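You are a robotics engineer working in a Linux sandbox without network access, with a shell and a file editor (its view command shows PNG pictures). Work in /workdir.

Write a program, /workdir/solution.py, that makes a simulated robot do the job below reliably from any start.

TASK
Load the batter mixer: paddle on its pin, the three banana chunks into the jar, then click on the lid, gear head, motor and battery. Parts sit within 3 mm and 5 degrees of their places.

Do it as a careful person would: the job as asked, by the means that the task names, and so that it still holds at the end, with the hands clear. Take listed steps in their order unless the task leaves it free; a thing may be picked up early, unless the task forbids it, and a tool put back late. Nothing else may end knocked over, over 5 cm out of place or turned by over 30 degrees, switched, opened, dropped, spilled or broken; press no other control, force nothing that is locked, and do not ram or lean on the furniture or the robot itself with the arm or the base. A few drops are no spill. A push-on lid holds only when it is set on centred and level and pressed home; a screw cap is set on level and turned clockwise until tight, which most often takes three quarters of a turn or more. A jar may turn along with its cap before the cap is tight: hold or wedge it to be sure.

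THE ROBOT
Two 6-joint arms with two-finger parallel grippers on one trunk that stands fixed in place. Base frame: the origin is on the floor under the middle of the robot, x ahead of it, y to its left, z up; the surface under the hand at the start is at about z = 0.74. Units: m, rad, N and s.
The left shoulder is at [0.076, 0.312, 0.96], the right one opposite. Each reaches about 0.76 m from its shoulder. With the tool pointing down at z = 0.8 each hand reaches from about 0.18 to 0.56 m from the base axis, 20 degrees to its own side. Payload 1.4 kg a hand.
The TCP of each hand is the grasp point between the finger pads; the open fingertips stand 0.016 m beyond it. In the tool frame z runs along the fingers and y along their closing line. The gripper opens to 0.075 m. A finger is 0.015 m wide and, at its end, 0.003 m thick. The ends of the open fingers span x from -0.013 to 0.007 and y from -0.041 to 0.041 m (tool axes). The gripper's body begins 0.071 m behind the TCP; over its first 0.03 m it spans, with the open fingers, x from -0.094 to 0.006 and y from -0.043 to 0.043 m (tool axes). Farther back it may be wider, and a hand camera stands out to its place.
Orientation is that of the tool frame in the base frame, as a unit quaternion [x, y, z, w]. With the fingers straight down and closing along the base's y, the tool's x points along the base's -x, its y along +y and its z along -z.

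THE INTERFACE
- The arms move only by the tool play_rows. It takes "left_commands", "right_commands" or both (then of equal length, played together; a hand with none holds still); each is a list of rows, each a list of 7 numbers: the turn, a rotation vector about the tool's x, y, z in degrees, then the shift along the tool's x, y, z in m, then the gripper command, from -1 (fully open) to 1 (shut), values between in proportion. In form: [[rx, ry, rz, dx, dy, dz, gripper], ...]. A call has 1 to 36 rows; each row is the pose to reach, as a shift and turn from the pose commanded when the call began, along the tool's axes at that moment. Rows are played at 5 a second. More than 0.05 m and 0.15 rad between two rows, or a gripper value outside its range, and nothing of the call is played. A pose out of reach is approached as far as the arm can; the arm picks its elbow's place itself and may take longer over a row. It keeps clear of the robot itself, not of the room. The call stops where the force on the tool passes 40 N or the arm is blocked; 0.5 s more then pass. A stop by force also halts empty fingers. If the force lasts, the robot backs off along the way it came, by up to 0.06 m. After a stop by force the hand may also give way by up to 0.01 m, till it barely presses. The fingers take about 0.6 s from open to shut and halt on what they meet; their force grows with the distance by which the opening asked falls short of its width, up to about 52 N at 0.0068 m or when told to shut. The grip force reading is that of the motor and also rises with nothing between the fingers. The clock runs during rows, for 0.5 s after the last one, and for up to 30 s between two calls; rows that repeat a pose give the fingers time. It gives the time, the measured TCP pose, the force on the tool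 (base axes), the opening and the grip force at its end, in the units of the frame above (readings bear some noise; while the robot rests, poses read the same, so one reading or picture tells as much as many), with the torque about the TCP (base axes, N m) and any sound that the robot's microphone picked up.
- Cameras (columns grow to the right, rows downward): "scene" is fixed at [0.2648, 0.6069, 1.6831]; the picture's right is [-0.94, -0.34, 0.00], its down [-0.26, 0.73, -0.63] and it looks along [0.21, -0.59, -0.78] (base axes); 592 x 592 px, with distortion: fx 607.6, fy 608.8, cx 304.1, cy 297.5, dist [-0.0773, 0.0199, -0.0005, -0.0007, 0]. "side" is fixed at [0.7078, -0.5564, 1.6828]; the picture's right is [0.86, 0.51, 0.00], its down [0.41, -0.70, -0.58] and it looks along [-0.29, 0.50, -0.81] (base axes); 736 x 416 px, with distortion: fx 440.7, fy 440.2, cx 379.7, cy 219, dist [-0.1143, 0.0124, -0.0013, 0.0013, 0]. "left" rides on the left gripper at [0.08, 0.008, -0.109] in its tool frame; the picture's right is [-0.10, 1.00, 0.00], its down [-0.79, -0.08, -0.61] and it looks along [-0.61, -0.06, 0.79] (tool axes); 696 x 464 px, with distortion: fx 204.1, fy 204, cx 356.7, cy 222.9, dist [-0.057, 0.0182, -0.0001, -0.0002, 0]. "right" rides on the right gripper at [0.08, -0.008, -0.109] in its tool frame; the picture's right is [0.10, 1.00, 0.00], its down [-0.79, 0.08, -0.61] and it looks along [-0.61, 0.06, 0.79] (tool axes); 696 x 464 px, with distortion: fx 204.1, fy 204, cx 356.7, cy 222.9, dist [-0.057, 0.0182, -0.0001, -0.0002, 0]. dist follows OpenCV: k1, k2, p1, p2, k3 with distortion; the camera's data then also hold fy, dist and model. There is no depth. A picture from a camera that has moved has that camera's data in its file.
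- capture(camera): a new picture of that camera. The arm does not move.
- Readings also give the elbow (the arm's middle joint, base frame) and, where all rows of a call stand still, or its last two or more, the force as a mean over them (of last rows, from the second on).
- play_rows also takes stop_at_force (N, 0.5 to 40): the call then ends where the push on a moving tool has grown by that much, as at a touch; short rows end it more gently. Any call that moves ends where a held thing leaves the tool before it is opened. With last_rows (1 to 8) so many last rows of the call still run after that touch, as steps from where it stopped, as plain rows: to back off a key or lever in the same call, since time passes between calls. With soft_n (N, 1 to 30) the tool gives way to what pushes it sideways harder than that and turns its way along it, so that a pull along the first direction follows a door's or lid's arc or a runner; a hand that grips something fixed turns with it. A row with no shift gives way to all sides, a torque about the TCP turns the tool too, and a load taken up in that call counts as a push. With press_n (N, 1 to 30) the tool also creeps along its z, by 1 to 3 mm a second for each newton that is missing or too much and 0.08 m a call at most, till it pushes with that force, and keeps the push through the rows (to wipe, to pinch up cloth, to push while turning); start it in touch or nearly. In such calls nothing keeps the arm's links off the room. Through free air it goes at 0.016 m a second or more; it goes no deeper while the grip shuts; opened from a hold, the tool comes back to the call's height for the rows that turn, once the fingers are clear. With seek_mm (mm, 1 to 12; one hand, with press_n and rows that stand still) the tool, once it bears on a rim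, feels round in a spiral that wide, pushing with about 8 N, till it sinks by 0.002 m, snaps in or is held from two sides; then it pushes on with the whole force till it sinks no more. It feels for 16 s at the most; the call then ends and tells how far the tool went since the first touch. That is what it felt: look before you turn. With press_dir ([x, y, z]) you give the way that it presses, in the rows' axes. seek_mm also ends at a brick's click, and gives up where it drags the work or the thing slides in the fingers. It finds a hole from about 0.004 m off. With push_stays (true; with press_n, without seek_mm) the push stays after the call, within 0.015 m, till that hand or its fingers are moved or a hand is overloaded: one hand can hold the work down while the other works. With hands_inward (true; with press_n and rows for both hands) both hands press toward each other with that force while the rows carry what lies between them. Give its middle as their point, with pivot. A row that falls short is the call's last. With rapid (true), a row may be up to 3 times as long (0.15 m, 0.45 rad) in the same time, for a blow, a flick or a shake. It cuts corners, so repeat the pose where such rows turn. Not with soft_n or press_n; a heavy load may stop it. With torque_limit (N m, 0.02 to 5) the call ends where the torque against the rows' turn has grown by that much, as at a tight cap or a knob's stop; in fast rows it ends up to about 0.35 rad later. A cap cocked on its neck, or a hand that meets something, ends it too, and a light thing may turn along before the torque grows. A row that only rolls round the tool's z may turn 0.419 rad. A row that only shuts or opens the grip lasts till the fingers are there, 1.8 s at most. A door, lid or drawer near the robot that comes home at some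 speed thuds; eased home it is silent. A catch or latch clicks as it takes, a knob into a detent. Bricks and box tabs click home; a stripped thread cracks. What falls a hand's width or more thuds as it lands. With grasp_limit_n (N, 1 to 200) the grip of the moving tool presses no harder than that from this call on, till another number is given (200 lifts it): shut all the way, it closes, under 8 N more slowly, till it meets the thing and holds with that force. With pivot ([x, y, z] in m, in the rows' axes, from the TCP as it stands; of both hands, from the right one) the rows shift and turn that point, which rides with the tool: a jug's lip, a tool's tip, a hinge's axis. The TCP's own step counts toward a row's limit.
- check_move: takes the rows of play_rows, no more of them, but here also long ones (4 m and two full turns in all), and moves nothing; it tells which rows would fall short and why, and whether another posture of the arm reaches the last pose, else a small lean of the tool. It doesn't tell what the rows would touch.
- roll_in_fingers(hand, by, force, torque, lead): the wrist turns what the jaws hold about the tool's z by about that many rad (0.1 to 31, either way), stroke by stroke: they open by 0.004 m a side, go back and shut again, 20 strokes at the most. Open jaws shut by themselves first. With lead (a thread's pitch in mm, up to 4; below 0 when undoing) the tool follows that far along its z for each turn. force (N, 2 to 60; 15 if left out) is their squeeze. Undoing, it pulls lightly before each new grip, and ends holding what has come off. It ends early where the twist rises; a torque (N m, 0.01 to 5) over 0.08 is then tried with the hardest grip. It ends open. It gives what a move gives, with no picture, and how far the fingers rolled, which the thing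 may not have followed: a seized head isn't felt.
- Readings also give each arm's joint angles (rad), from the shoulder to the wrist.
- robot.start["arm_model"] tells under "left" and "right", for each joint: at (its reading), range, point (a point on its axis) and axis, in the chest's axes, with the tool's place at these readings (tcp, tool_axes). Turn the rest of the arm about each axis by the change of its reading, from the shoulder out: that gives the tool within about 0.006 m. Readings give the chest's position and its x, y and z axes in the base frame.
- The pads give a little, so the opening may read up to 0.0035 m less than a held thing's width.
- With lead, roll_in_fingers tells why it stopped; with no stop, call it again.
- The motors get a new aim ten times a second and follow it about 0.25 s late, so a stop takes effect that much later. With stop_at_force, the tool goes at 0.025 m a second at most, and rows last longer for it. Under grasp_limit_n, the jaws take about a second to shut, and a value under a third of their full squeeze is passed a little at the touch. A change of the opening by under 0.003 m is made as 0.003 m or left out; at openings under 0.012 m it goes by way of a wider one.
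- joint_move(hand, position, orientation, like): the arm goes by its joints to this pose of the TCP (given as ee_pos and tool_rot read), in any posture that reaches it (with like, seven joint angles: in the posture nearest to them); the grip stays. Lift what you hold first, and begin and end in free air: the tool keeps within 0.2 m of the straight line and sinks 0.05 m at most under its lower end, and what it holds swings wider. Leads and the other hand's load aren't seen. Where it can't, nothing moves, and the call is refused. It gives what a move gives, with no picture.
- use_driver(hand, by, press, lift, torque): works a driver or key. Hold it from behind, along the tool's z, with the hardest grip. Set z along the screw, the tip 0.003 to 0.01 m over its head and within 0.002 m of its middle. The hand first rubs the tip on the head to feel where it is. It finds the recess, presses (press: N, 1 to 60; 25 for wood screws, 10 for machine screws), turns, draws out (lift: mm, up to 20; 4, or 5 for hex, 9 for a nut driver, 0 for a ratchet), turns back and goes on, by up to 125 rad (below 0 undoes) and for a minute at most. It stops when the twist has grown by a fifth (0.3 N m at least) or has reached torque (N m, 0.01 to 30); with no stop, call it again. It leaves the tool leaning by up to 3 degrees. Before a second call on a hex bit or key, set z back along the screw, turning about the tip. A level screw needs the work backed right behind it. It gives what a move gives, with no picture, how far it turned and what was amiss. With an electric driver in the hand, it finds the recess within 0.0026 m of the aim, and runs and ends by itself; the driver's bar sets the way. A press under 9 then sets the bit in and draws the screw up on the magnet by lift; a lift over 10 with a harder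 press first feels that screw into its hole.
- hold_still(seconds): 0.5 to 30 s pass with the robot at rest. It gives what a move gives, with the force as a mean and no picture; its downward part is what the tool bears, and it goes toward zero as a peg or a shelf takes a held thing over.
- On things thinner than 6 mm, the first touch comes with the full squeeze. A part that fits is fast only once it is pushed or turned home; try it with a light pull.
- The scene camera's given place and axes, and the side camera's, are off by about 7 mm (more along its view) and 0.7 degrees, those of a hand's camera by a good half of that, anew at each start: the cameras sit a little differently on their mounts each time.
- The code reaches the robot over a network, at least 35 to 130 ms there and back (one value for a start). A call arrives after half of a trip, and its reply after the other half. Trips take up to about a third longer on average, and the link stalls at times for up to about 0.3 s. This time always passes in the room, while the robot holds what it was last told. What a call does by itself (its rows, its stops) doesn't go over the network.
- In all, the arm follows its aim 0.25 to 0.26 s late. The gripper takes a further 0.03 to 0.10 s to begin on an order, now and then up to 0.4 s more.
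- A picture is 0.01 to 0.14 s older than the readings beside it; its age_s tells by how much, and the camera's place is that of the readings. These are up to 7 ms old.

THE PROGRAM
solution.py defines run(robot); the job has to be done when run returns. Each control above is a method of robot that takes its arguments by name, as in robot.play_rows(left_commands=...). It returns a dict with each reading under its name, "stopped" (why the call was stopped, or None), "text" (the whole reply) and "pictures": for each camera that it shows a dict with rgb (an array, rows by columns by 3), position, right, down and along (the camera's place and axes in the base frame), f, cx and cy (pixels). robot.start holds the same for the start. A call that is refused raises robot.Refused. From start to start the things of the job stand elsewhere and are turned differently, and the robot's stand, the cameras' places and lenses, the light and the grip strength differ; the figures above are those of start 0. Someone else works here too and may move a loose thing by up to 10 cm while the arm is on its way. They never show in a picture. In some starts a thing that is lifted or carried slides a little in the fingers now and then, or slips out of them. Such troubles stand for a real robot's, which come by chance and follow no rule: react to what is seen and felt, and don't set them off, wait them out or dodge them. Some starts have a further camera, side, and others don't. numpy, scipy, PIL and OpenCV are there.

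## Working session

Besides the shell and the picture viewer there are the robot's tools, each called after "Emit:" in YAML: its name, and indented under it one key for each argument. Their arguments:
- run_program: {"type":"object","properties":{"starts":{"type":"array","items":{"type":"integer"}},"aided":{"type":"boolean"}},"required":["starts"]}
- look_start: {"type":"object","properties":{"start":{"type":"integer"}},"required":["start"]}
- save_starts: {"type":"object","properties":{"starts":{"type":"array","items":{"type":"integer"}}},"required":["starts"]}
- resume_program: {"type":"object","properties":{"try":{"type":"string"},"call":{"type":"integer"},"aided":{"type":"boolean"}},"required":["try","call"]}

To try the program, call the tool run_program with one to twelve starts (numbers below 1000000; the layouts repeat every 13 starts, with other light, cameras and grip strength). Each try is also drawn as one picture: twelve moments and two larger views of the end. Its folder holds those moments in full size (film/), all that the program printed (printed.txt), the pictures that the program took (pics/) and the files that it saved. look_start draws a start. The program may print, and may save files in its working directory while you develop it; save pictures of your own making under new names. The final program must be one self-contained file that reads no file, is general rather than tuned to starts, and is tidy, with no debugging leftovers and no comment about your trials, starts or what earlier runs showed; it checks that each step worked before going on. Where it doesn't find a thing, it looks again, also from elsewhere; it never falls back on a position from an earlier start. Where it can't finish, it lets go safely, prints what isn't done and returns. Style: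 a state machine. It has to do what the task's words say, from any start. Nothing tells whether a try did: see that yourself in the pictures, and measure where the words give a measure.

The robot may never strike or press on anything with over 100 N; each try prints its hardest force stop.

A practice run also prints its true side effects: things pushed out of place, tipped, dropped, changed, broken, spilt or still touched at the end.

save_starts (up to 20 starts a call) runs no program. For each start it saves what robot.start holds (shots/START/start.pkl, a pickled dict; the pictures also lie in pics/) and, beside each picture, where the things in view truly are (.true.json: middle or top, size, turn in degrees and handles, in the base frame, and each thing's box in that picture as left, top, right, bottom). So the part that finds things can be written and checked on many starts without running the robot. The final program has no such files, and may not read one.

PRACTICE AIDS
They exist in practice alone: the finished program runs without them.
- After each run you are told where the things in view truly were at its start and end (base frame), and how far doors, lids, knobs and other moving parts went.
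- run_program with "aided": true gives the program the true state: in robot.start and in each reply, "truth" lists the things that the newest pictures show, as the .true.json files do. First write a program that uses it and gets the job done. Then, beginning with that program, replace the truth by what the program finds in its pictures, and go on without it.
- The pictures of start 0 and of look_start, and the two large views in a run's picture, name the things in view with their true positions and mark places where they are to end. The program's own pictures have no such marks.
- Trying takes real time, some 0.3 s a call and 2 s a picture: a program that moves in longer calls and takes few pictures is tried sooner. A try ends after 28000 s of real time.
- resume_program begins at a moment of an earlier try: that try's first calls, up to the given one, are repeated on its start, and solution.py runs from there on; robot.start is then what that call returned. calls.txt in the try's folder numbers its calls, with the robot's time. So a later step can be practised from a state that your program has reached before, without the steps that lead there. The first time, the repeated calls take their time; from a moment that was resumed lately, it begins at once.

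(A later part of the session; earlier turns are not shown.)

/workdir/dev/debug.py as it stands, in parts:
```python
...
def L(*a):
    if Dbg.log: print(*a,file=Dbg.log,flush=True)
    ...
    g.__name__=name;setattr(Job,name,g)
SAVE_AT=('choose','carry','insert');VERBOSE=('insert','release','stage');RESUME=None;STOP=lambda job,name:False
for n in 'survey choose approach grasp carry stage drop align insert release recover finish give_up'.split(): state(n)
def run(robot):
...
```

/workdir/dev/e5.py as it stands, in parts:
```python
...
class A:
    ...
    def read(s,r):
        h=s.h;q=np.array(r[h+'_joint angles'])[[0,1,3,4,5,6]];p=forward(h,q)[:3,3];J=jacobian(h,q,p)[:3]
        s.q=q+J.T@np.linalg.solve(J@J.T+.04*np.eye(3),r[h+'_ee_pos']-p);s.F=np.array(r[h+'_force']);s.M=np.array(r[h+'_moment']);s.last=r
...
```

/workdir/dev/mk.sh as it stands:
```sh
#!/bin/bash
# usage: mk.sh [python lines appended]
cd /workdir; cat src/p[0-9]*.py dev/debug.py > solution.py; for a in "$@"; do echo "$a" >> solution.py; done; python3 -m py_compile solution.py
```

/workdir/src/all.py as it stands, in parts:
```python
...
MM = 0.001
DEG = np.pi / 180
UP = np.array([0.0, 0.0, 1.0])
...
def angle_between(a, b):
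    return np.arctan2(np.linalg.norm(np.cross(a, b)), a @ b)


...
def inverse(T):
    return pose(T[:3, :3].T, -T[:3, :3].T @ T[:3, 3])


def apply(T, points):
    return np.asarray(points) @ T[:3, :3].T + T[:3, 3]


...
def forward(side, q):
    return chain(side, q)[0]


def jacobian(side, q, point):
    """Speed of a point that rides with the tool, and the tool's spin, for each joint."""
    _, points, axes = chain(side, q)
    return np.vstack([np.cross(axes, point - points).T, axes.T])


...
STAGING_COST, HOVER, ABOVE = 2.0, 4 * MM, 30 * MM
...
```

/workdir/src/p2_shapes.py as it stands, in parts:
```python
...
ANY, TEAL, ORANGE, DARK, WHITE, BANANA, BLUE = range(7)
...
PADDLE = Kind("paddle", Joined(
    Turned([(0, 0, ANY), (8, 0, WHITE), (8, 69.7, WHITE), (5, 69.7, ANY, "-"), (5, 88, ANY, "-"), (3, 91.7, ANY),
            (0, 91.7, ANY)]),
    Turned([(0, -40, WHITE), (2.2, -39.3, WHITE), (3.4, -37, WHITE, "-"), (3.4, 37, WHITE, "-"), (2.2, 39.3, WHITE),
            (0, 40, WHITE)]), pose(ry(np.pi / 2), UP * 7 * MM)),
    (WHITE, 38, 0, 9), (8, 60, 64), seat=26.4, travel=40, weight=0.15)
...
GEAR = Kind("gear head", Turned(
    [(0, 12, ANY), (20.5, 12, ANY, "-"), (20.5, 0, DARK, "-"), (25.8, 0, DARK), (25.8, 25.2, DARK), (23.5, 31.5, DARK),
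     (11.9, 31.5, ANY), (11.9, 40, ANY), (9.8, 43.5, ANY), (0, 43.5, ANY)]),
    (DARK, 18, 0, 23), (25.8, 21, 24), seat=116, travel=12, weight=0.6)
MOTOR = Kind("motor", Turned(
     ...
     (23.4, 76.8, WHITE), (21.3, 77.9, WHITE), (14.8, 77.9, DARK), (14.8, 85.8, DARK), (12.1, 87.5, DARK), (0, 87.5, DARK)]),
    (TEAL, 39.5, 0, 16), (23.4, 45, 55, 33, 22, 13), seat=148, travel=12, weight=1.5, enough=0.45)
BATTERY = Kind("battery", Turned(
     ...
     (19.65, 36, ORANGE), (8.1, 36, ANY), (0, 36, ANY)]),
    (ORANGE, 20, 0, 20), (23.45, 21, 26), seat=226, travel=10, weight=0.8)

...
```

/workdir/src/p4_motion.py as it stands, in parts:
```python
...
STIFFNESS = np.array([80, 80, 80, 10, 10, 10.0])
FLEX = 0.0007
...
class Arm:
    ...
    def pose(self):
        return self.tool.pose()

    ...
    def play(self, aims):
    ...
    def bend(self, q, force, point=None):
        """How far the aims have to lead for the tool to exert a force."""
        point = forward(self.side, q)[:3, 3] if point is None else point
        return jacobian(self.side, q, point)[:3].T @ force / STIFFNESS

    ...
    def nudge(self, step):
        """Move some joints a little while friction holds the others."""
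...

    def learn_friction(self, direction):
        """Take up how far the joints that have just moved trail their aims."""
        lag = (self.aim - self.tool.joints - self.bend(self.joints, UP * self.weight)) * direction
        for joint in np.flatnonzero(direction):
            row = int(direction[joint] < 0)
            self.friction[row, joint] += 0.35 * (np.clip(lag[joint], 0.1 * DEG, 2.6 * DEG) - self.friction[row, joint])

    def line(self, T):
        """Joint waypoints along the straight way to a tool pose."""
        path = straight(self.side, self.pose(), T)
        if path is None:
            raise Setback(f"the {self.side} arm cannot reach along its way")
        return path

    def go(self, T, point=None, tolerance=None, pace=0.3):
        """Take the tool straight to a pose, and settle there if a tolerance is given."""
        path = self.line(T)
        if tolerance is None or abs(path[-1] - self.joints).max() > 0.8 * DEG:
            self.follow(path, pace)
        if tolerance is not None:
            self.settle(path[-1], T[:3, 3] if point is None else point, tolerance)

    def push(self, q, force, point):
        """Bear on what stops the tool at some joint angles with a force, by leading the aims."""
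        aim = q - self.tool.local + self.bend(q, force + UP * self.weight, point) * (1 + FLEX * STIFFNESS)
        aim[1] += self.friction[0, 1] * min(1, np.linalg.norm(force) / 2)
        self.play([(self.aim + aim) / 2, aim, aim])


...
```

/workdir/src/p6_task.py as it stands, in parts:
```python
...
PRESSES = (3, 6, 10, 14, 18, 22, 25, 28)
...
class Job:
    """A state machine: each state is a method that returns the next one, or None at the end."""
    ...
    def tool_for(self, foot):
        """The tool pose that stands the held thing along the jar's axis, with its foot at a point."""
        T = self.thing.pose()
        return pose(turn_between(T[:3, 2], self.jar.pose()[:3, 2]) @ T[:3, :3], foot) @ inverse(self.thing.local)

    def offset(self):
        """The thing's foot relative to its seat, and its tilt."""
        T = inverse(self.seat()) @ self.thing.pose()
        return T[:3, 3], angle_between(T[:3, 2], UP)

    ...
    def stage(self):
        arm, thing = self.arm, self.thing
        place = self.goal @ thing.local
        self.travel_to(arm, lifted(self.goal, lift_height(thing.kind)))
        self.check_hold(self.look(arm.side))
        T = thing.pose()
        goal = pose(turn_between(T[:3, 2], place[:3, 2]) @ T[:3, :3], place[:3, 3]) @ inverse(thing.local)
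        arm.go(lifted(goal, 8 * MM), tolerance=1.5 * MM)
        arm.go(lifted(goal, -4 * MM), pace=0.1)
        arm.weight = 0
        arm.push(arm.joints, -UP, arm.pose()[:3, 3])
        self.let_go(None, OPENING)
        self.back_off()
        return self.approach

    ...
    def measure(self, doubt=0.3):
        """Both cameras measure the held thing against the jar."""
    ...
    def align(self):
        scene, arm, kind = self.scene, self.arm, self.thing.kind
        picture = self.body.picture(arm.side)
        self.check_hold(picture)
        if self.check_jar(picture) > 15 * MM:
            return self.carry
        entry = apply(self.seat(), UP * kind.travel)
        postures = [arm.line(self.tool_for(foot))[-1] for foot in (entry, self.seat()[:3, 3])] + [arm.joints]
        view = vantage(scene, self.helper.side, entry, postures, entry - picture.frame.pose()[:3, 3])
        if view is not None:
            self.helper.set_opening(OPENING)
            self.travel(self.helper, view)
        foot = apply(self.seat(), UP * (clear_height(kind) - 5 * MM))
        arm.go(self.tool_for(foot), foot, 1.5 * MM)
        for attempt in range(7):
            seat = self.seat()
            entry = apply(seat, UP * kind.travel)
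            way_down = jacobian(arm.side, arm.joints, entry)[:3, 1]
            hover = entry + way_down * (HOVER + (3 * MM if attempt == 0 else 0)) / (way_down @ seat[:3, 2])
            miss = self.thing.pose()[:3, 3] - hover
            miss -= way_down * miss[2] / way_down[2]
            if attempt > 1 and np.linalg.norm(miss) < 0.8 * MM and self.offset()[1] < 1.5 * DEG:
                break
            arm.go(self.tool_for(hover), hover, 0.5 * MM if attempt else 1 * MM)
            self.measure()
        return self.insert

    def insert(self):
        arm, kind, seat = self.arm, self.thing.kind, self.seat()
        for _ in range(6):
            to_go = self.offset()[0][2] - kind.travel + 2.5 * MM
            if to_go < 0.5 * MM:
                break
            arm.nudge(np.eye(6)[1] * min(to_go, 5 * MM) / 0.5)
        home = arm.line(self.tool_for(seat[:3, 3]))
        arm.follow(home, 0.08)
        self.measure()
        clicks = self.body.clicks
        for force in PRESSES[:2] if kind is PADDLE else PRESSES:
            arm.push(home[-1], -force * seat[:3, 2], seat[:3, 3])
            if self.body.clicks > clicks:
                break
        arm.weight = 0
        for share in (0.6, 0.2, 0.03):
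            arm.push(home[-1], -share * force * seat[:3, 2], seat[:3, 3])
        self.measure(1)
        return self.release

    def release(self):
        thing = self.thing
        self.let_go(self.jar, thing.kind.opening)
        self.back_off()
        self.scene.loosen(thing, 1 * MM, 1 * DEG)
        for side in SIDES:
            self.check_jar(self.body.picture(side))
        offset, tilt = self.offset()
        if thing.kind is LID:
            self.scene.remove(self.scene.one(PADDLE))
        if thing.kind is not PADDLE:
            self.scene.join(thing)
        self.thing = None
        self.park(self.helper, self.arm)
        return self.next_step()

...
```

```bash
cd /workdir && python3 - <<'E'
import re
def sub(f,a,b,n=1):
    s=open(f).read();assert a in s,(f,a);open(f,'w').write(s.replace(a,b) if n==0 else s.replace(a,b,n))
f='src/p2_shapes.py'
sub(f,'[(0, 12, ANY), (20.5, 12, ANY, "-"), (20.5, 0, DARK, "-")','[(0, 14.2, ANY), (20.5, 14.2, ANY, "-"), (20.5, 0, DARK, "-")')
sub(f,'seat=116, travel=12','seat=112, travel=14.2');sub(f,'seat=148, travel=12','seat=143.6, travel=12');sub(f,'seat=226, travel=10','seat=221.6, travel=9.6')
f='src/p4_motion.py'
sub(f,'''    def learn_friction(self, direction):''','''    def glide(self, goal, rows):
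        """Move the joints that differ from a goal evenly to it; friction holds the others, and the wrist is left yielding."""
        sign = np.sign(goal - self.joints) * (abs(goal - self.joints) > 0.1 * DEG)
        lead = np.where(sign != 0, self.lead(sign) * [1, 1, 1, 0.7, 0.7, 0.7], (self.friction[0] - self.friction[1]) / 2)
        self.play([q - self.tool.local + lead + self.bend(q, UP * self.weight) for q in np.linspace(self.joints, goal, rows)])

    def learn_friction(self, direction):''')
sub(f,'''    def push(self, q, force, point):
        """Bear on what stops the tool at some joint angles with a force, by leading the aims."""
        aim = q - self.tool.local + self.bend(q, force + UP * self.weight, point) * (1 + FLEX * STIFFNESS)
        aim[1] += self.friction[0, 1] * min(1, np.linalg.norm(force) / 2)
        self.play([(self.aim + aim) / 2, aim, aim])
''','''    def push(self, q, point, forces):
        """Bear down on what stops the tool at some joint angles with one force after another, by leading the aims."""
        self.play([q - self.tool.local + self.bend(q, UP * (self.weight - force), point) * (1 + FLEX * STIFFNESS)
                   + np.eye(6)[1] * self.friction[0, 1] * min(1, force / 2) for force in forces])


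def sunk(side, q, point, shift):
    """Joint angles that raise or lower a point on the tool with the shoulder and the wrist's pitch alone."""
    q, goal, place = q.copy(), point + shift, apply(inverse(forward(side, q)), point)
    for _ in range(3):
        point = apply(forward(side, q), place)
        q[[1, 3]] += np.linalg.lstsq(jacobian(side, q, point)[:3, [1, 3]], goal - point, rcond=None)[0]
    return q
''')
f='src/p6_task.py'
s=open(f).read()
a=s.index("        for attempt in range(7):");b=s.index("    def release(self):")
s=s[:a]+'''        for attempt in range(7):
            goal = self.hover(HOVER + (3 * MM if attempt == 0 else 0))
            wanted, T = goal @ self.thing.local, self.thing.pose()
            way_down, miss = jacobian(arm.side, arm.joints, T[:3, 3])[:3, 1], (T - wanted)[:3, 3]
            miss -= way_down * miss[2] / way_down[2]
            if attempt > 1 and np.linalg.norm(miss) < 0.8 * MM and angle_between(T[:3, 2], wanted[:3, 2]) < 1.5 * DEG:
                break
            arm.go(goal, wanted[:3, 3], 0.5 * MM if attempt else 1 * MM)
            self.measure()
        return self.insert

    def insert(self):
        arm, kind = self.arm, self.thing.kind
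        self.body.clicks = 0
        for _ in range(6):
            to_go = self.offset()[0][2] - kind.travel + 2.5 * MM
            if to_go < 0.5 * MM:
                break
            arm.nudge(np.eye(6)[1] * min(to_go, 5 * MM) / 0.5)
        height = self.offset()[0][2]
        self.home = sunk(arm.side, arm.joints, self.thing.pose()[:3, 3], -UP * height)
        arm.glide(self.home, 2 + int(abs(height) / (2.5 * MM)))
        arm.push(self.home, self.seat()[:3, 3], [1, 1])
        self.measure()
        return self.press

    def press(self):
        arm, kind, point = self.arm, self.thing.kind, self.seat()[:3, 3]
        for force in PRESSES[:2] if kind is PADDLE else PRESSES:
            arm.push(self.home, point, [force - 2, force, force])
            if self.body.clicks:
                break
        arm.weight = 0
        arm.push(self.home, point, force * np.array([0.8, 0.6, 0.4, 0.2, 0.1, 0.03, 0.03]))
        self.measure(1)
        return self.release

'''+s[b:]
s=s.replace('''    def offset(self):''','''    def hover(self, gap):
        """The tool pose with the held thing a gap short of entering, from which it comes to its seat level."""
        side, seat = self.arm.side, self.seat()[:3, 3]
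        q = sunk(side, self.arm.line(self.tool_for(seat))[-1], seat, UP * self.thing.kind.travel)
        q[1] += gap / jacobian(side, q, seat)[2, 1]
        return forward(side, q)

    def offset(self):''')
s=s.replace("arm.push(arm.joints, -UP, arm.pose()[:3, 3])","arm.push(arm.joints, arm.pose()[:3, 3], [1, 1])")
open(f,'w').write(s)
sub('dev/debug.py','align insert release','align insert press release');sub('dev/debug.py',"VERBOSE=('insert',","VERBOSE=('insert','press',")
E
cat > dev/x4.py <<'E'
_press=Job.press
def press(self):
    nxt=_press(self)
    if self.thing.kind is GEAR:
        arm,point=self.arm,self.seat()[:3,3]
        try:
            arm.push(self.home,point,[4,8,12,16,18,18])
            for peak in (26,30,34):
                L('peak',peak);arm.push(self.home,point,[22,(22+peak)/2,peak,peak,peak,peak,24,18,18])
        except Setback as e: L('!!',e)
        arm.push(self.home,point,[10,6,3,1,.5,.5] if arm.aim is not None else [1,.5])
    return nxt
Job.press=press
E
dev/mk.sh "RESUME='/workdir/runs/024_start1/state285_carry.pkl'" "$(cat dev/x4.py)"
```

```text
(no output)
```

Emit:
resume_program:
  try: "024_start1"
  call: 285
  aided: true

```text
start 1: the program ran to its end; ended at 634 s after 216 calls; force stops 0; side effects: none; picture: runs/028_start1/film.png
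truly, at the start (base frame, m): mixer jar middle [0.54, 0.006, 0.804], turned 0.0 degrees; mixing paddle middle [0.492, 0.187, 0.8], turned -16.0 degrees; banana chunk middle [0.494, 0.343, 0.772], turned -91.0 degrees; banana chunk middle [0.488, 0.285, 0.772], turned -41.0 degrees; banana chunk middle [0.543, 0.309, 0.772], turned 9.0 degrees; splash lid middle [0.46, -0.296, 0.771], turned -91.0 degrees; gear head middle [0.49, -0.434, 0.776], turned 25.0 degrees; motor unit middle [0.592, -0.184, 0.777], turned 142.0 degrees; battery pack middle [0.591, -0.367, 0.772], turned 159.0 degrees; banana saucer middle [0.509, 0.312, 0.76], turned -91.0 degrees
truly, at the end (base frame, m): mixer jar middle [0.542, 0.007, 0.804], turned -1.0 degrees; mixing paddle middle [0.541, 0.007, 0.827], turned -33.0 degrees; banana chunk middle [0.554, -0.023, 0.798], turned -103.0 degrees; banana chunk middle [0.535, 0.034, 0.794], turned -34.0 degrees; banana chunk middle [0.526, -0.011, 0.794], turned -117.0 degrees; splash lid middle [0.542, 0.007, 0.864], turned -60.0 degrees; gear head middle [0.542, 0.007, 0.888], turned 84.0 degrees; motor unit middle [0.542, 0.007, 0.942], turned 96.0 degrees; battery pack middle [0.542, 0.007, 0.994], turned -151.0 degrees; banana saucer middle [0.509, 0.312, 0.76], turned -91.0 degrees; mixer board middle [0.519, -0.013, 0.762], turned -91.0 degrees
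left to do 0 calls 501 real 626
```

```bash
cd /workdir && grep -v "^     jar ok\|^     hold q\|pic[0-9]* #[0-9]* [a-z]* $" runs/028_start1/log.txt | cut -c1-170 | head -230
```

```text
== carry gear head #285 t=0 real=0
== align gear head #286 t=352 real=16
  pic0 #287 right TRUE d[ 2. -1.] foot148 tilt2 jar[0.541, 0.007, 0.804]
     settle 3 calls [-0.2  0.7  0.9] lag [-0.1 -3.   0.1 -1.  -0.7 -1. ]
     settle 5 calls [-0.1  0.6  0.2] lag [-0.2 -0.9  0.2 -1.  -0.1 -0.2]
  pic1 #300 right TRUE d[-2.  3.] foot133 tilt1 jar[0.541, 0.007, 0.804]
  pic2 #301 left TRUE d[-2.  3.] foot133 tilt1 jar[0.541, 0.007, 0.804]
     gear head ok 0.77  off [-1.47  2.73 20.85] tilt 0.8
     settle 2 calls [ 0.  -0.5 -1.5] lag [ 0.3 -0.9  0.1  0.8  0.6  0.4]
  pic3 #305 right TRUE d[ 2. -2.] foot132 tilt1 jar[0.541, 0.007, 0.804]
  pic4 #306 left TRUE d[ 2. -2.] foot132 tilt1 jar[0.541, 0.007, 0.804]
     gear head ok 0.75  off [ 1.88 -1.78 19.69] tilt 1.0
     settle 3 calls [-0.2 -0.2 -0.4] lag [-0.1 -1.   0.2 -0.1 -0.4 -0.8]
  pic5 #311 right TRUE d[-1.  2.] foot131 tilt1 jar[0.541, 0.007, 0.804]
  pic6 #312 left TRUE d[-1.  2.] foot131 tilt1 jar[0.541, 0.007, 0.804]
     gear head ok 0.70  off [-1.28  2.4  18.47] tilt 1.1
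     settle 2 calls [-0.   0.4 -0.1] lag [-0.2 -0.9  0.2 -0.2  0.4 -0.2]
  pic7 #315 right TRUE d[0. 0.] foot131 tilt1 jar[0.541, 0.007, 0.804]
  pic8 #316 left TRUE d[0. 0.] foot131 tilt1 jar[0.541, 0.007, 0.804]
     gear head ok 0.73  off [ 0.31  0.23 18.4 ] tilt 1.1
== insert gear head #316 t=379 real=72
   #317 r n2 F[-2.8 -0.6  1.1] w50.2 g59.8 off [-0.12  0.43 17.44] tilt 1.0 
   #318 r n2 F[-1.9 -0.6  1.5] w50.2 g59.8 off [-0.51  0.15 13.69] tilt 0.6 
   #319 r n2 F[-3.  -1.8  0.5] w50.2 g59.8 off [-0.8  -0.29 10.68] tilt 0.4 
   #320 r n6 F[-4.4 -3.7  0.8] w50.2 g59.8 off [0.06 0.35 1.12] tilt 0.2 
   #321 r n2 F[-7.  -3.5  0.8] w50.2 g59.5 off [-0.27  0.65  0.75] tilt 0.3 
  pic9 #322 right TRUE d[1. 0.] foot114 tilt0 jar[0.541, 0.007, 0.804]
  pic10 #323 left TRUE d[1. 0.] foot114 tilt0 jar[0.541, 0.007, 0.804]
     gear head ok 0.85  off [0.4  0.2  1.65] tilt 0.3
== press gear head #323 t=386 real=90
   #324 r n3 F[-2.2 -1.3  4. ] w50.2 g60.1 off [-0.39  0.16  0.86] tilt 0.3 
   #325 r n3 F[-6.7 -4.7  7.6] w50.2 g59.2 off [-0.53 -0.23 -0.26] tilt 0.4 
   #326 r n3 F[-4.3 -3.3 11.6] w50.2 g60.2 off [-1.6   0.07 -1.79] tilt 0.7 
   #327 r n3 F[-6.1 -2.8 14.8] w50.2 g59.6 off [-2.68 -1.93 -4.13] tilt 1.3 
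   #328 r n3 F[-6.6 -3.5 20.4] w50.2 g60.5 off [-4.6  -2.28 -7.09] tilt 2.0 heard: snap, snap
   #329 r n7 F[-0.7  0.1  3.7] w50.2 g60.4 off [-0.33 -0.08 -0.7 ] tilt 0.6 
  pic11 #330 right TRUE d[0. 0.] foot112 tilt0 jar[0.541, 0.007, 0.804]
  pic12 #331 left TRUE d[0. 0.] foot112 tilt0 jar[0.541, 0.007, 0.804]
     gear head ok 0.78  off [-0.46 -0.09  0.45] tilt 0.4
   #332 r n6 F[-2.8 -1.5 20.2] w50.2 g59.3 off [-5.9  -3.41 -7.85] tilt 1.4 
peak 26
   #333 r n10 F[-4.2 -2.8 20.3] w50.2 g59.9 off [-6.65 -2.2  -8.25] tilt 1.5 
peak 30
   #334 r n11 F[-5.6 -4.  20.8] w50.2 g59.5 off [-4.69 -2.36 -6.08] tilt 1.5 
peak 34
   #335 r n14 F[-5.8 -4.1 20.8] w50.2 g60.1 off [-5.93 -1.68 -7.46] tilt 1.7 
   #336 r n7 F[-2.6 -2.2  4.5] w50.2 g59.5 off [-0.7   1.36  0.44] tilt 0.1 
== release gear head #336 t=408 real=180
   #337 r n1 F[-2.5 -2.7  1.9] w71.3 g0.2 off [-0.7   1.36  0.44] tilt 0.1 
   #338 r n8 F[5.6 4.1 0.4] w71.3 g0.1 off [-0.7   1.36  0.44] tilt 0.1 
  pic13 #339 left TRUE d[0. 0.] foot112 tilt0 jar[0.541, 0.007, 0.804]
     gear head ok 0.77  off [-0.07 -0.89  0.14] tilt 1.1
  pic14 #340 right TRUE d[0. 0.] foot112 tilt0 jar[0.541, 0.007, 0.804]
     gear head ok 0.66  off [-0.71 -0.25  0.44] tilt 0.7
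   #341 l n11 F[-0.7 -1.  -4.4] w74.9 g0.0  
   #342 r n13 F[3.7 1.6 1.5] w71.3 g0.0  
== choose motor #342 t=418 real=192
== approach motor #342 t=418 real=192
     pick right c2.6 th-40 sk0 h45 staged=True q[ 22.2  55.9  77.9  16.3 132.2  49.5]
     find motor 0.66 e[ 5.5  8.2 -0.8] tl90/90
     pick right c2.6 th-40 sk0 h45 staged=True q[ 22.1  55.8  77.9  16.7 132.2  49.8]
== grasp motor #345 t=424 real=201
     settle 3 calls [ 0.1 -0.1 -0.3] lag [ 0.3 -0.9  0.1 -1.   1.  -0.3]
     motor ok 0.70 e[ 5.4  8.  -0.9] tl90/90 
== carry motor #353 t=435 real=217
== stage motor #353 t=435 real=218
   #354 r n36 F[ 5.6  3.9 -4.3] w46.1 g60.0  
   #355 r n10 F[-1.6 -3.6 -0.7] w46.1 g60.1  
   #357 r n5 F[ 0.6 -0.2  0.5] w46.1 g60.4  
   #358 r n2 F[-3.2 -3.6 -2.5] w46.1 g60.1  
   #359 r n2 F[-3.8 -2.4 -1.2] w46.1 g59.6  
   #360 r n2 F[-3.3 -2.7 -1.6] w46.1 g59.9  
   #361 r n2 F[-3.3 -1.8 -3.1] w46.1 g60.3  
   #362 r n2 F[-2.6 -2.1 -2.2] w46.1 g59.9  
     settle 5 calls [ 0.1 -1.2 -0.1] lag [ 0.2 -0.9  0.2  1.9  0.9 -0.2]
   #363 r n7 F[-0.1  0.9  4.1] w46.1 g60.2  
   #364 r n2 F[-4.  -3.9  3.6] w46.1 g59.8  
   #365 r n1 F[-2.6 -3.1  2.3] w74.9 g0.1  
   #366 r n9 F[ 0.3 -2.  -3.4] w74.9 g0.1  
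== approach motor #366 t=460 real=257
     pick left c0.0 th45 sk-0 h45 staged=False q[61.5 51.2 85.3 -1.2 90.   1.6]
     find motor 0.85 e[ 2.1  0.6 -0.2] tl1/0
     pick left c0.0 th45 sk-0 h45 staged=False q[62.3 51.3 86.5 -3.7 91.5  1.7]
== grasp motor #370 t=472 real=271
     settle 9 calls [ 0.2 -0.5 -0.5] lag [ 0.  -0.   1.3 -1.6 -0.1 -0.1]
     motor ok 0.70 e[ 2.   0.8 -0.2] tl1/0 
== carry motor #384 t=489 real=291
== align motor #385 t=496 real=304
  pic22 #386 left TRUE d[-3.  4.] foot172 tilt3 jar[0.541, 0.007, 0.804]
     settle 1 calls [ 0.5 -0.5  2.6] lag [ 0.1 -0.1  0.1 -2.4 -0.4  0. ]
     settle 8 calls [-0.2 -0.6  1.7] lag [ 0.  -0.3 -0.  -2.3 -0.8 -0. ]
  pic23 #400 left TRUE d[1. 2.] foot160 tilt1 jar[0.541, 0.007, 0.804]
  pic24 #401 right TRUE d[1. 2.] foot160 tilt0 jar[0.541, 0.007, 0.804]
     motor ok 0.76  off [ 0.85  1.32 16.33] tilt 1.2
     settle 12 calls [ 0.8 -0.8 -0.2] lag [ 0.1 -0.3 -0.  -2.1  0.4  0.5]
  pic25 #415 left TRUE d[0. 0.] foot160 tilt0 jar[0.541, 0.007, 0.804]
  pic26 #416 right TRUE d[0. 0.] foot160 tilt0 jar[0.541, 0.007, 0.804]
     motor ok 0.76  off [-0.83 -0.19 16.46] tilt 0.9
     settle 9 calls [ 0.2 -0.3  1.1] lag [ 0.1 -0.3 -0.2 -2.1 -0.5 -0. ]
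  pic27 #427 left TRUE d[0. 0.] foot158 tilt0 jar[0.541, 0.007, 0.804]
  pic28 #428 right TRUE d[0. 0.] foot158 tilt0 jar[0.541, 0.007, 0.804]
     motor ok 0.69  off [-0.15 -0.45 14.76] tilt 1.1
== insert motor #428 t=540 real=394
   #429 l n2 F[-3.6  1.7 -2.3] w46.1 g60.3 off [-0.38  0.71 10.38] tilt 0.6 
   #430 l n2 F[-2.5  1.6 -1.6] w46.1 g59.5 off [-0.42  1.19  8.6 ] tilt 0.4 
   #431 l n5 F[-3.5  1.5 -2. ] w46.1 g60.2 off [-0.42  0.58  0.6 ] tilt 0.2 
   #432 l n2 F[-4.1  3.  -1.6] w46.1 g60.0 off [-0.85  0.46  0.31] tilt 0.3 
  pic29 #433 left TRUE d[1. 0.] foot145 tilt1 jar[0.541, 0.007, 0.804]
  pic30 #434 right TRUE d[1. 0.] foot145 tilt1 jar[0.541, 0.007, 0.804]
     motor ok 0.75  off [-0.31 -0.24  2.1 ] tilt 0.0
== press motor #434 t=546 real=408
   #435 l n3 F[-4.6  3.1  1.5] w46.1 g59.5 off [-0.7  -0.    0.83] tilt 0.2 
   #436 l n3 F[ 0.2 -0.6  6.2] w46.1 g59.9 off [-1.25 -0.41 -0.21] tilt 0.3 
   #437 l n3 F[-2.3  1.1  9.6] w46.1 g60.0 off [-1.6  -0.15 -2.08] tilt 0.5 
   #438 l n3 F[ 1.3 -0.2 16. ] w46.1 g60.2 off [-2.59  0.32 -4.42] tilt 0.8 
   #439 l n3 F[-3.8  2.4 17.2] w46.1 g59.3 off [-3.18  1.27 -6.39] tilt 1.1 
   #440 l n3 F[-4.7  2.4 20.4] w46.1 g59.8 off [ -6.61   2.15 -12.87] tilt 2.3 heard: snap
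   #441 l n7 F[-2.4  2.5  1.7] w46.1 g59.5 off [-0.46  0.01  0.36] tilt 0.3 
  pic31 #442 left TRUE d[0. 0.] foot144 tilt0 jar[0.542, 0.007, 0.804]
  pic32 #443 right TRUE d[0. 0.] foot144 tilt0 jar[0.542, 0.007, 0.804]
     motor ok 0.73  off [ 0.17 -0.2   0.82] tilt 0.7
== release motor #443 t=556 real=444
   #444 l n1 F[ 0.1  0.8 -0.3] w67.0 g0.1 off [ 0.17 -0.2   0.82] tilt 0.7 
   #445 l n8 F[ 5.3 -3.9  1.7] w67.0 g0.0 off [ 0.17 -0.2   0.82] tilt 0.7 
  pic33 #446 left TRUE d[0. 0.] foot144 tilt0 jar[0.542, 0.007, 0.804]
     motor ok 0.72  off [ 0.65 -0.44  0.68] tilt 1.0
  pic34 #447 right TRUE d[0. 0.] foot144 tilt0 jar[0.542, 0.007, 0.804]
     motor ok 0.71  off [0.24 0.13 0.63] tilt 0.6
   #448 r n11 F[4.1 1.6 1.7] w74.9 g0.1  
   #449 l n13 F[ 5.4 -0.7  1.8] w67.0 g0.0  
== choose battery #449 t=567 real=458
== approach battery #449 t=567 real=458
     pick right c0.1 th50 sk-0 h21 staged=False q[ -5.4  46.1 103.1 -18.9  93.5   2.8]
     find battery 0.90 e[ 5.8  6.7 -0. ] tl0/0
     pick right c0.1 th50 sk0 h21 staged=False q[ -5.6  45.9 103.7 -19.5  93.4   2.8]
== grasp battery #452 t=571 real=464
     settle 2 calls [-0.7 -0.  -1.6] lag [-0.2 -0.8 -0.   1.1 -0.6 -0.2]
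     battery ok 0.94 e[ 5.8  6.9 -0. ] tl0/0 
== carry battery #459 t=581 real=479
== align battery #460 t=588 real=492
  pic38 #461 right TRUE d[ 1. -2.] foot259 tilt1 jar[0.542, 0.007, 0.804]
     settle 3 calls [-0.3  0.3 -0.3] lag [-0.2 -0.8 -0.  -0.  -0.5 -0.7]
     settle 5 calls [-0.3  0.4  0. ] lag [-0.2 -0.9  0.5  0.8 -0.4 -0.7]
  pic39 #474 right TRUE d[-3.  3.] foot238 tilt0 jar[0.542, 0.007, 0.804]
  pic40 #475 left TRUE d[-3.  3.] foot238 tilt0 jar[0.542, 0.007, 0.804]
     battery ok 0.89  off [-2.28  2.29 15.77] tilt 0.5
     settle 3 calls [-0.3  0.3 -0.6] lag [-0.3 -0.8  1.  -1.  -0.6 -1. ]
  pic41 #480 right TRUE d[-1. -1.] foot234 tilt1 jar[0.542, 0.007, 0.804]
  pic42 #481 left TRUE d[-1. -1.] foot234 tilt1 jar[0.542, 0.007, 0.804]
     battery ok 0.86  off [-0.64 -0.24 12.71] tilt 0.7
== insert battery #481 t=610 real=564
   #482 r n2 F[-2.3 -1.5 -0.3] w45.6 g60.2 off [-0.21 -0.5   9.98] tilt 0.7 
   #483 r n2 F[-4.4 -1.4  0.2] w45.6 g59.9 off [-0.68  0.3   6.32] tilt 0.4 
   #484 r n4 F[-3.9 -1.7  1.1] w45.6 g60.4 off [-0.82  0.49  5.86] tilt 0.3 
   #485 r n2 F[-5.2 -2.9  0.2] w45.6 g59.4 off [-0.98  0.87  5.25] tilt 0.3 
  pic43 #486 right TRUE d[0. 0.] foot230 tilt0 jar[0.542, 0.007, 0.804]
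  pic44 #487 left TRUE d[0. 0.] foot230 tilt0 jar[0.542, 0.007, 0.804]
     battery ok 0.93  off [-0.2   0.65  7.81] tilt 0.1
== press battery #487 t=615 real=582
   #488 r n3 F[-4.3 -4.   4.2] w45.6 g60.0 off [-0.42  0.24  6.07] tilt 0.3 
   #489 r n3 F[-7.6 -4.2  4.5] w45.6 g60.5 off [-0.65 -0.05  4.63] tilt 0.5 
   #490 r n3 F[-3.9 -2.4  9.8] w45.6 g59.3 off [-1.1  -0.43  2.83] tilt 1.0 
   #491 r n3 F[-4.5 -3.4 15. ] w45.6 g59.7 off [-3.13 -0.36 -0.46] tilt 1.7 
   #492 r n3 F[-4.6 -2.3 19. ] w45.6 g59.9 off [-3.88 -1.62 -7.17] tilt 2.6 heard: snap
   #493 r n7 F[-3.2 -2.   2.4] w45.6 g60.5 off [0.2  0.94 0.52] tilt 1.0 
  pic45 #494 right TRUE d[0. 1.] foot222 tilt0 jar[0.542, 0.007, 0.804]
  pic46 #495 left TRUE d[0. 1.] foot222 tilt0 jar[0.542, 0.007, 0.804]
     battery ok 0.92  off [ 0.24  0.7  -0.22] tilt 0.6
== release battery #495 t=624 real=614
   #496 r n1 F[1.  0.7 2.4] w66.7 g0.1 off [ 0.24  0.7  -0.22] tilt 0.6 
   #497 r n8 F[5.7 3.8 2.5] w66.7 g0.0 off [ 0.24  0.7  -0.22] tilt 0.6 
  pic47 #498 left TRUE d[0. 0.] foot222 tilt0 jar[0.542, 0.007, 0.804]
     battery ok 0.84  off [-0.22  0.38 -0.22] tilt 0.5
  pic48 #499 right TRUE d[0. 0.] foot222 tilt0 jar[0.542, 0.007, 0.804]
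     battery ok 0.92  off [-0.11  0.13 -0.17] tilt 0.1
   #500 l n11 F[ 5.7 -1.2  2.4] w74.9 g0.0  
   #501 r n14 F[ 3.5 -0.4  0.3] w66.7 g0.0  
== choose  #501 t=634 real=626
== finish  #501 t=634 real=626
```

View /workdir/runs/028_start1/film.png

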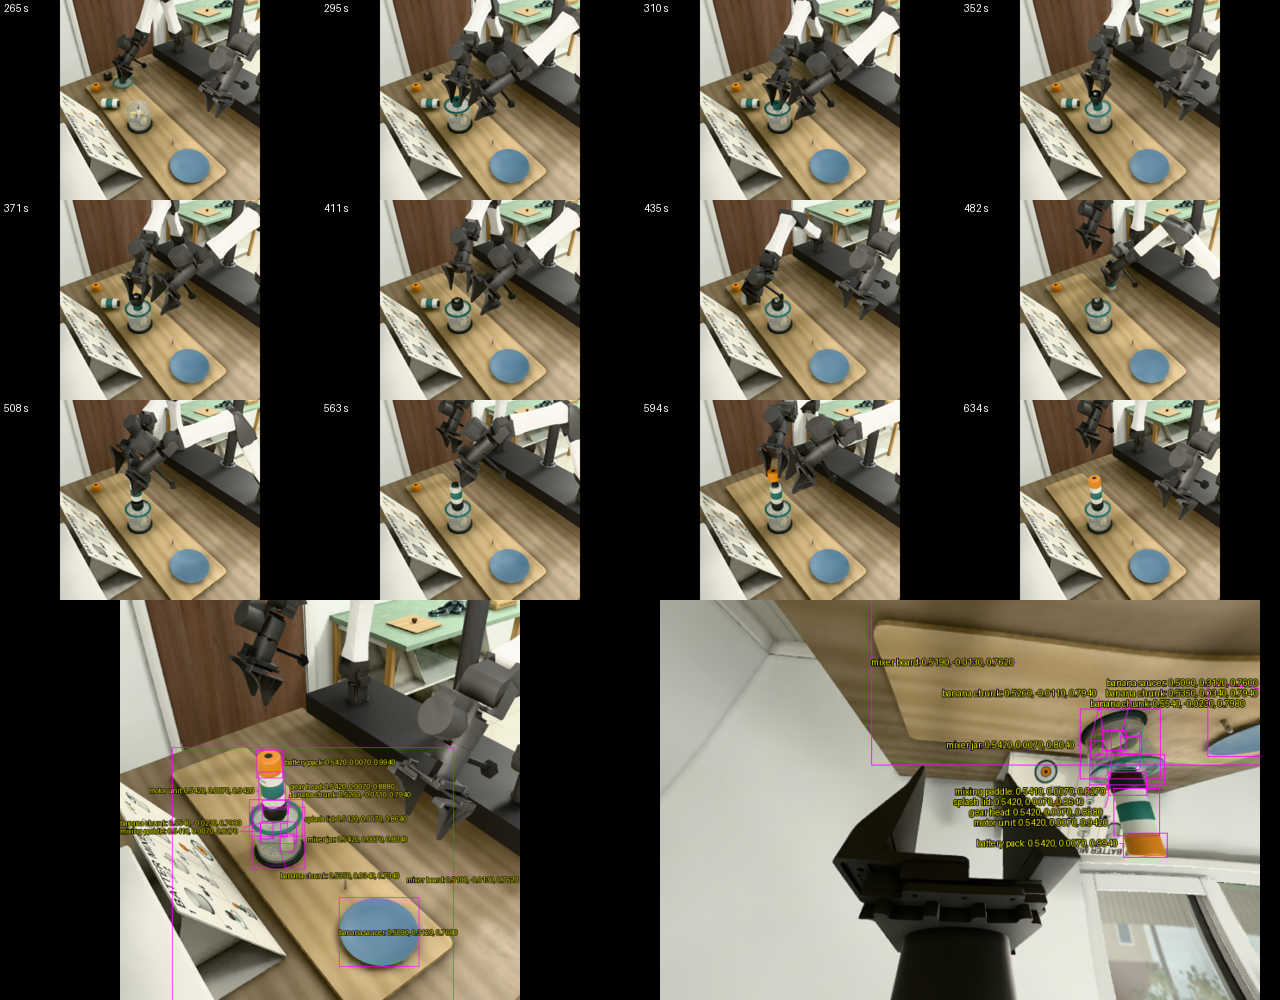

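```bash
cd /workdir && grep -h "heard" runs/02[1-7]*/log.txt | cut -c1-120; cat dev/rp.py; grep -n "== \|pic" runs/021_start1/log.txt | head -60
```

```text
   #320 r n3 F[-4.8 -3.4 22.6] w38.9 g60.7 off [ -7.8   -3.61 -15.26] tilt 2.8 heard: snap
   #324 r n3 F[-5.3 -3.3 19.2] w50.2 g59.9 off [ -4.22  -1.96 -10.72] tilt 1.8 heard: snap, snap
   #320 r n3 F[-3.3 -2.1 21.3] w50.2 g59.6 off [-0.29  1.6  -2.09] tilt 0.2 heard: snap
from lib import *
src=open('/workdir/dev/debug.py').read();exec(src[:src.index('def L(*a)')])
def pics(run):
    return pickle.load(open(glob.glob(f'/workdir/runs/{run}/pics.pkl')[0],'rb'))
def rgb(e): return cv2.imdecode(e['png'],1)
def get(e,when='after'):
    S=load_scene(e.get(when) or e['before']);return S,Picture(dict(e['pic'],rgb=rgb(e)),S.cameras[e['side']])
def drawn(e,sc=1,box=None,when='after',dots=True):
    S,p=get(e,when);tr=[Trace(p,t.shape,t.pose(),S.screens(p,t),4) for t in S.things() if t.kind is not PEG] if dots else []
    im=overlay(rgb(e),tr,sc,box)
    if S.board is not None and box is None:
        u=p.project(apply(inverse(p.frame.pose())@S.board,[(x*.12,y,0) for x in(1,-1) for y in np.linspace(-.43,.43,30)]+[(x,y*.43,0) for y in(1,-1) for x in np.linspace(-.12,.12,12)]))
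        for v in u: cv2.circle(im,tuple((v*sc).astype(int).tolist()),1,(0,0,255),-1)
    return cv2.rotate(im,cv2.ROTATE_180)
if __name__=='__main__':
    a=sys.argv;ims=[];lab=[];sc=float(os.environ.get('SC',1));box=eval(os.environ.get('BOX','None'))
    for spec in a[1:]:
        run,idx=spec.split(':');P=pics(run)
        for i in eval('['+idx+']'): ims.append(drawn(P[i],sc,box,os.environ.get('WHEN','after'),not os.environ.get('RAW')));lab.append(f"{run} {i} {P[i]['state']} {P[i]['side']}")
    sheet(ims,cols=int(os.environ.get('COLS',2)),labels=lab)
1:== choose banana chunk #129 t=0 real=0
2:== approach banana chunk #129 t=0 real=0
3:     pick left c0.0 th45 sk0 h23 staged=False q[  4.7  28.5 131.8 -25.6 100.6  10.2]
4:  pic0 #132 left 
8:     pick left c0.1 th45 sk0 h23 staged=False q[  3.9  29.  131.  -25.2  98.8   9.5]
9:== grasp banana chunk #132 t=140 real=6
11:  pic1 #135 left 
14:  pic2 #138 left 
17:  pic3 #144 left 
19:== carry banana chunk #144 t=153 real=23
20:== drop banana chunk #144 t=153 real=23
21:  pic4 #146 left 
27:  pic5 #153 left 
28:== choose banana chunk #153 t=169 real=49
29:== approach banana chunk #153 t=169 real=49
30:     pick left c0.0 th45 sk-0 h23 staged=False q[ -7.8  29.2 129.6 -23.8  84.8  -5.9]
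31:  pic6 #156 left 
34:     pick left c0.1 th50 sk0 h23 staged=False q[ -8.2  30.5 132.8 -33.   84.   -5.5]
35:== grasp banana chunk #156 t=174 real=56
37:  pic7 #159 left 
40:  pic8 #165 left 
42:  pic9 #169 left 
44:== carry banana chunk #169 t=188 real=71
45:== drop banana chunk #169 t=188 real=71
46:  pic10 #171 left 
52:  pic11 #180 left 
53:== choose banana chunk #180 t=207 real=96
54:== approach banana chunk #180 t=207 real=96
55:     pick left c0.0 th40 sk0 h23 staged=False q[ -2.2  36.7 111.5  -8.3  88.2  -1.4]
56:  pic12 #183 left 
59:     pick left c0.0 th40 sk0 h23 staged=False q[ -2.5  37.6 110.8  -8.7  87.8  -1.2]
60:== grasp banana chunk #183 t=212 real=102
62:  pic13 #185 left 
65:  pic14 #189 left 
68:  pic15 #195 left 
70:== carry banana chunk #195 t=224 real=117
71:== drop banana chunk #195 t=224 real=117
72:  pic16 #197 left 
78:  pic17 #203 left 
79:== choose lid #203 t=240 real=136
80:== approach lid #203 t=240 real=136
81:     pick right c0.1 th45 sk-0 h30 staged=False q[  1.7  25.1 136.6 -26.9  91.4   1. ]
82:  pic18 #207 right 
85:     pick right c0.1 th45 sk0 h30 staged=False q[  1.8  24.8 136.7 -26.1  91.5   1.3]
86:== grasp lid #207 t=248 real=143
88:  pic19 #214 right 
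91:  pic20 #221 right 
93:  pic21 #224 right 
95:== carry lid #224 t=265 real=168
96:== align lid #225 t=271 real=175
97:  pic22 #226 right TRUE d[ 3. -2.] foot136 tilt0 jar[0.54, 0.006, 0.804]
103:  pic23 #242 right TRUE d[1. 3.] foot114 tilt1 jar[0.54, 0.006, 0.804]
107:  pic24 #243 left TRUE d[1. 3.] foot114 tilt1 jar[0.54, 0.006, 0.804]
112:  pic25 #255 right TRUE d[0. 2.] foot116 tilt1 jar[0.54, 0.006, 0.804]
116:  pic26 #256 left TRUE d[0. 2.] foot116 tilt1 jar[0.54, 0.006, 0.804]
121:  pic27 #266 right TRUE d[0. 2.] foot116 tilt0 jar[0.54, 0.006, 0.804]
125:  pic28 #267 left TRUE d[-1.  1.] foot116 tilt0 jar[0.54, 0.006, 0.804]
130:  pic29 #280 right TRUE d[1. 2.] foot115 tilt1 jar[0.54, 0.006, 0.804]
134:  pic30 #281 left TRUE d[1. 2.] foot115 tilt0 jar[0.54, 0.006, 0.804]
139:  pic31 #294 right TRUE d[3. 2.] foot115 tilt1 jar[0.54, 0.006, 0.804]
```

```bash
cd /workdir/dev && RAW=1 SC=2.5 BOX="(270,130,440,310)" COLS=3 OMP_NUM_THREADS=1 python3 rp.py 021_start1:4,5,11,17,22
```

```text
(no output)
```

View /tmp/s.png

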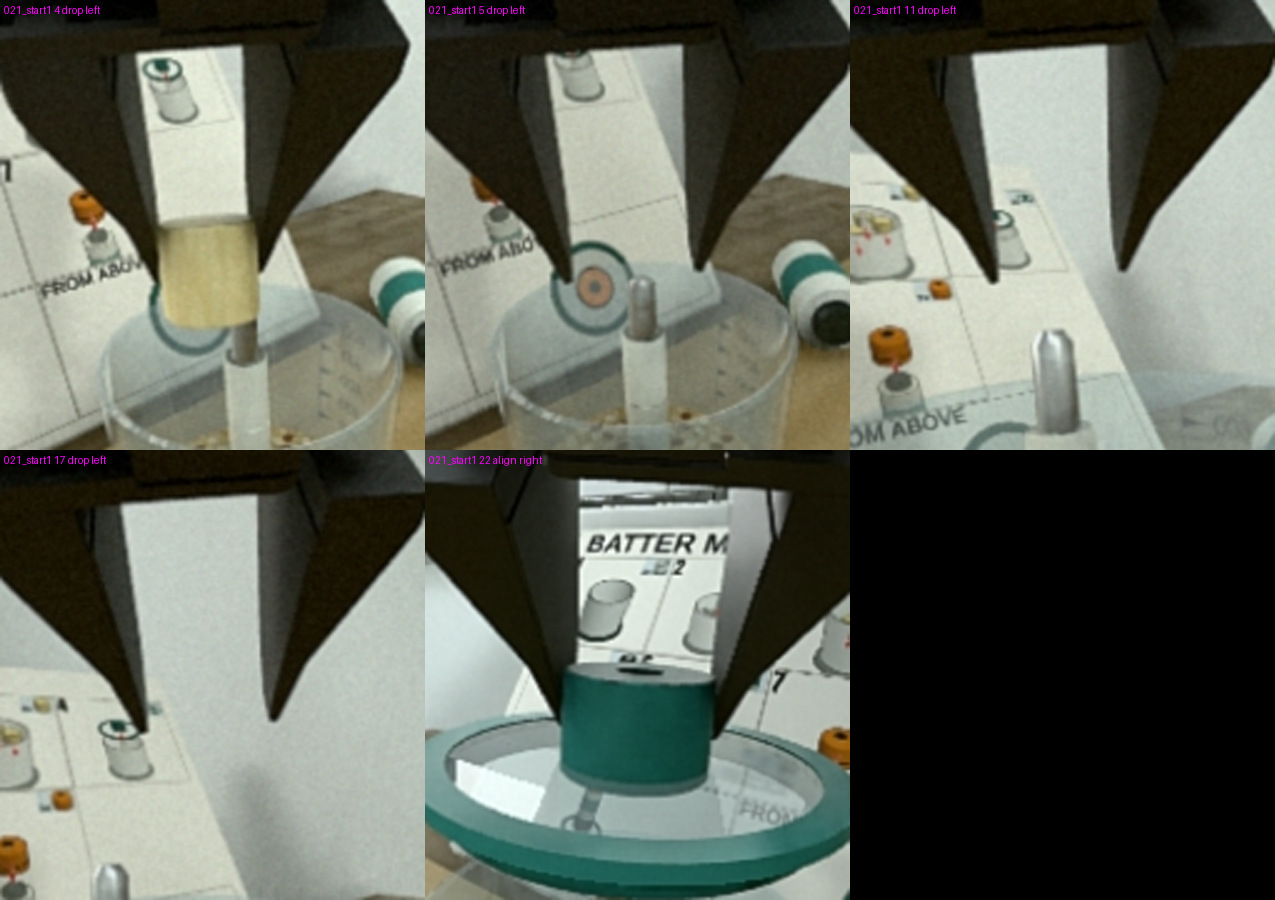

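```bash
cd /workdir/dev && RAW=1 SC=2 BOX="(240,0,450,190)" COLS=3 OMP_NUM_THREADS=1 python3 rp.py 021_start1:4,5,10,11,16,17
```

```text
(no output)
```

View /tmp/s.png

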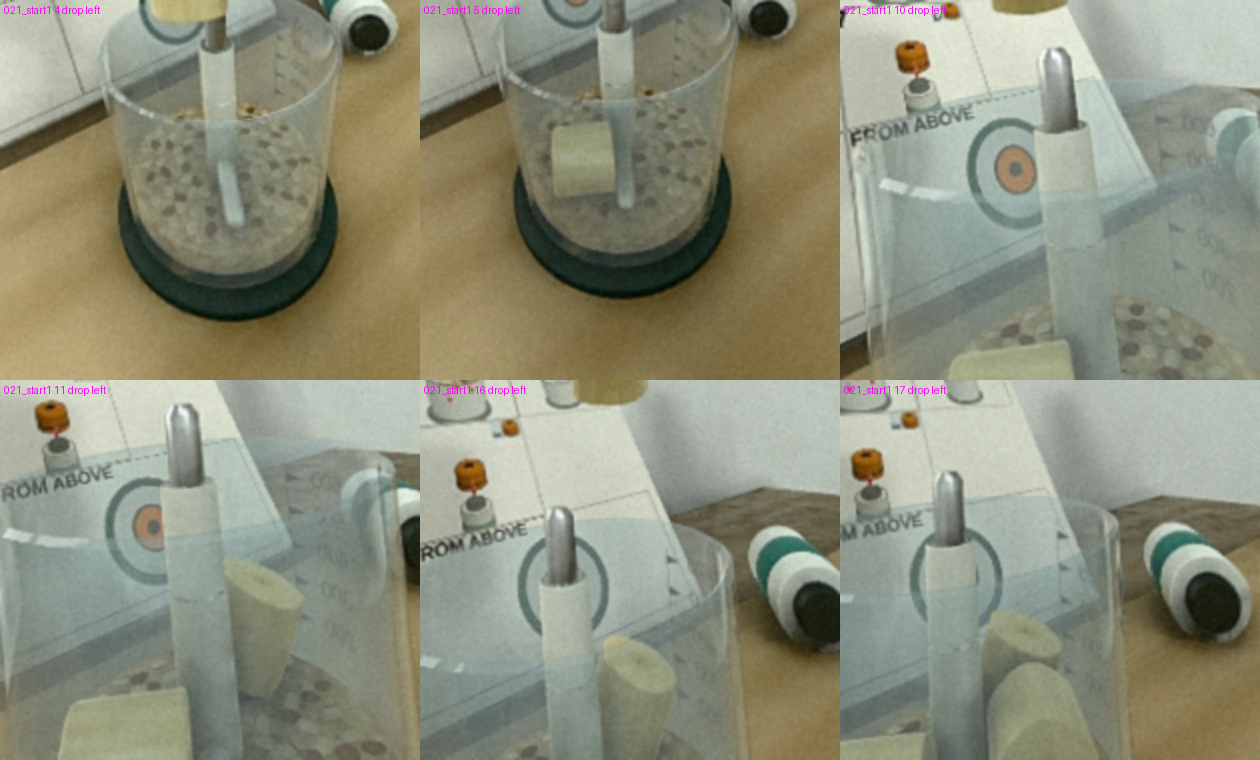

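```bash
cd /workdir && head -24 runs/025_start1/log.txt | cut -c1-150; grep -c . runs/02[67]*/log.txt; grep -n "snap\|click\|thud" runs/02[4-8]*/calls.txt | cut -c1-200 | head; grep -n -B8 -A3 "snap, snap" runs/024_start1/log.txt | cut -c1-150
```

```text
   #316 r n10 F[-1.4 -1.1  4.7] w50.2 g59.5 off [ 5.27  4.34 10.54] tilt 1.8 
   #317 r n3 F[-5.7 -3.1  6.8] w50.2 g59.6 off [5.2  3.42 9.61] tilt 1.6 
4 [-0.1  2.4  2.1  4.   0.1 -0.1] 54.375449071206226 8.478170073167743
   #318 r n3 F[-0.5 -0.8 11.8] w50.2 g60.1 off [4.34 3.39 7.13] tilt 1.3 
9 [-0.   4.4  3.6  8.4  0.4  0. ] 100.85560896222219 16.459801710541637
   #319 r n3 F[-4.4 -2.2 18.5] w50.2 g59.8 off [2.94 2.26 4.41] tilt 0.8 
14 [-0.1  6.3  5.  13.   0.7  0. ] 144.41047678833135 24.341710616828966
   #320 r n3 F[-3.3 -2.1 21.3] w50.2 g59.6 off [-0.29  1.6  -2.09] tilt 0.2 heard: snap
19 [-0.1  8.3  6.4 17.2  1.   0. ] 185.40954999516583 31.921951010075855
   #321 r n3 F[-3.5 -1.9 25. ] w50.2 g59.8 off [-0.63 -0.9  -7.41] tilt 0.9 
24 [-0.2 10.   7.6 21.4  1.2  0. ] 220.96468023833643 39.1251887411899
   #322 r n3 F[2.4 1.9 4.4] w50.4 g59.9 off [3.22 3.11 4.18] tilt 1.0 stops so far: 1 | stopped in row 3 (right hand): the arm was blocked; the comman
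27 [-0.  10.8  8.6 23.9  1.3  0. ] 240.63684002463916 43.284022953542554
== recover gear head #322 t=392 real=42
== give_up gear head #322 t=392 real=42
runs/026_start1/log.txt:93
runs/027_start1/log.txt:166
115-     jar ok 0.64 e[ 2.4  8.3 13.5] tl0/0 
116-  pic22 #319 left TRUE d[1. 0.] foot117 tilt0 jar[0.541, 0.007, 0.804]
117-     jar ok 0.67 e[ 3.   7.9 13.5] tl0/0 
118-     gear head ok 0.90  off [ 0.89 -0.09  0.77] tilt 0.3
119-   #320 r n3 F[0.4 0.3 4. ] w50.2 g59.9 off [-0.6  -0.07 -3.06] tilt 0.4 
120-   #321 r n3 F[-2.  -0.4  6.8] w50.2 g60.0 off [-1.34 -0.09 -4.36] tilt 0.6 
121-   #322 r n3 F[-2.9 -1.8  9.2] w50.2 g59.7 off [-1.93 -0.36 -5.71] tilt 0.8 
122-   #323 r n3 F[-1.9 -0.6 15.5] w50.2 g60.0 off [-2.8  -2.47 -8.01] tilt 1.3 
123:   #324 r n3 F[-5.3 -3.3 19.2] w50.2 g59.9 off [ -4.22  -1.96 -10.72] tilt 1.8 heard: snap, snap
124-   #325 r n3 F[-4.9 -3.8 11.8] w50.2 g60.0 off [-1.97 -1.73 -8.34] tilt 1.3 
125-   #326 r n3 F[-2.7 -1.1  6.1] w50.2 g59.7 off [-0.05 -0.74 -5.35] tilt 0.6 
126-   #327 r n3 F[0.5 1.7 3.9] w50.2 g59.7 off [ 0.28 -0.12 -4.28] tilt 0.4 
```

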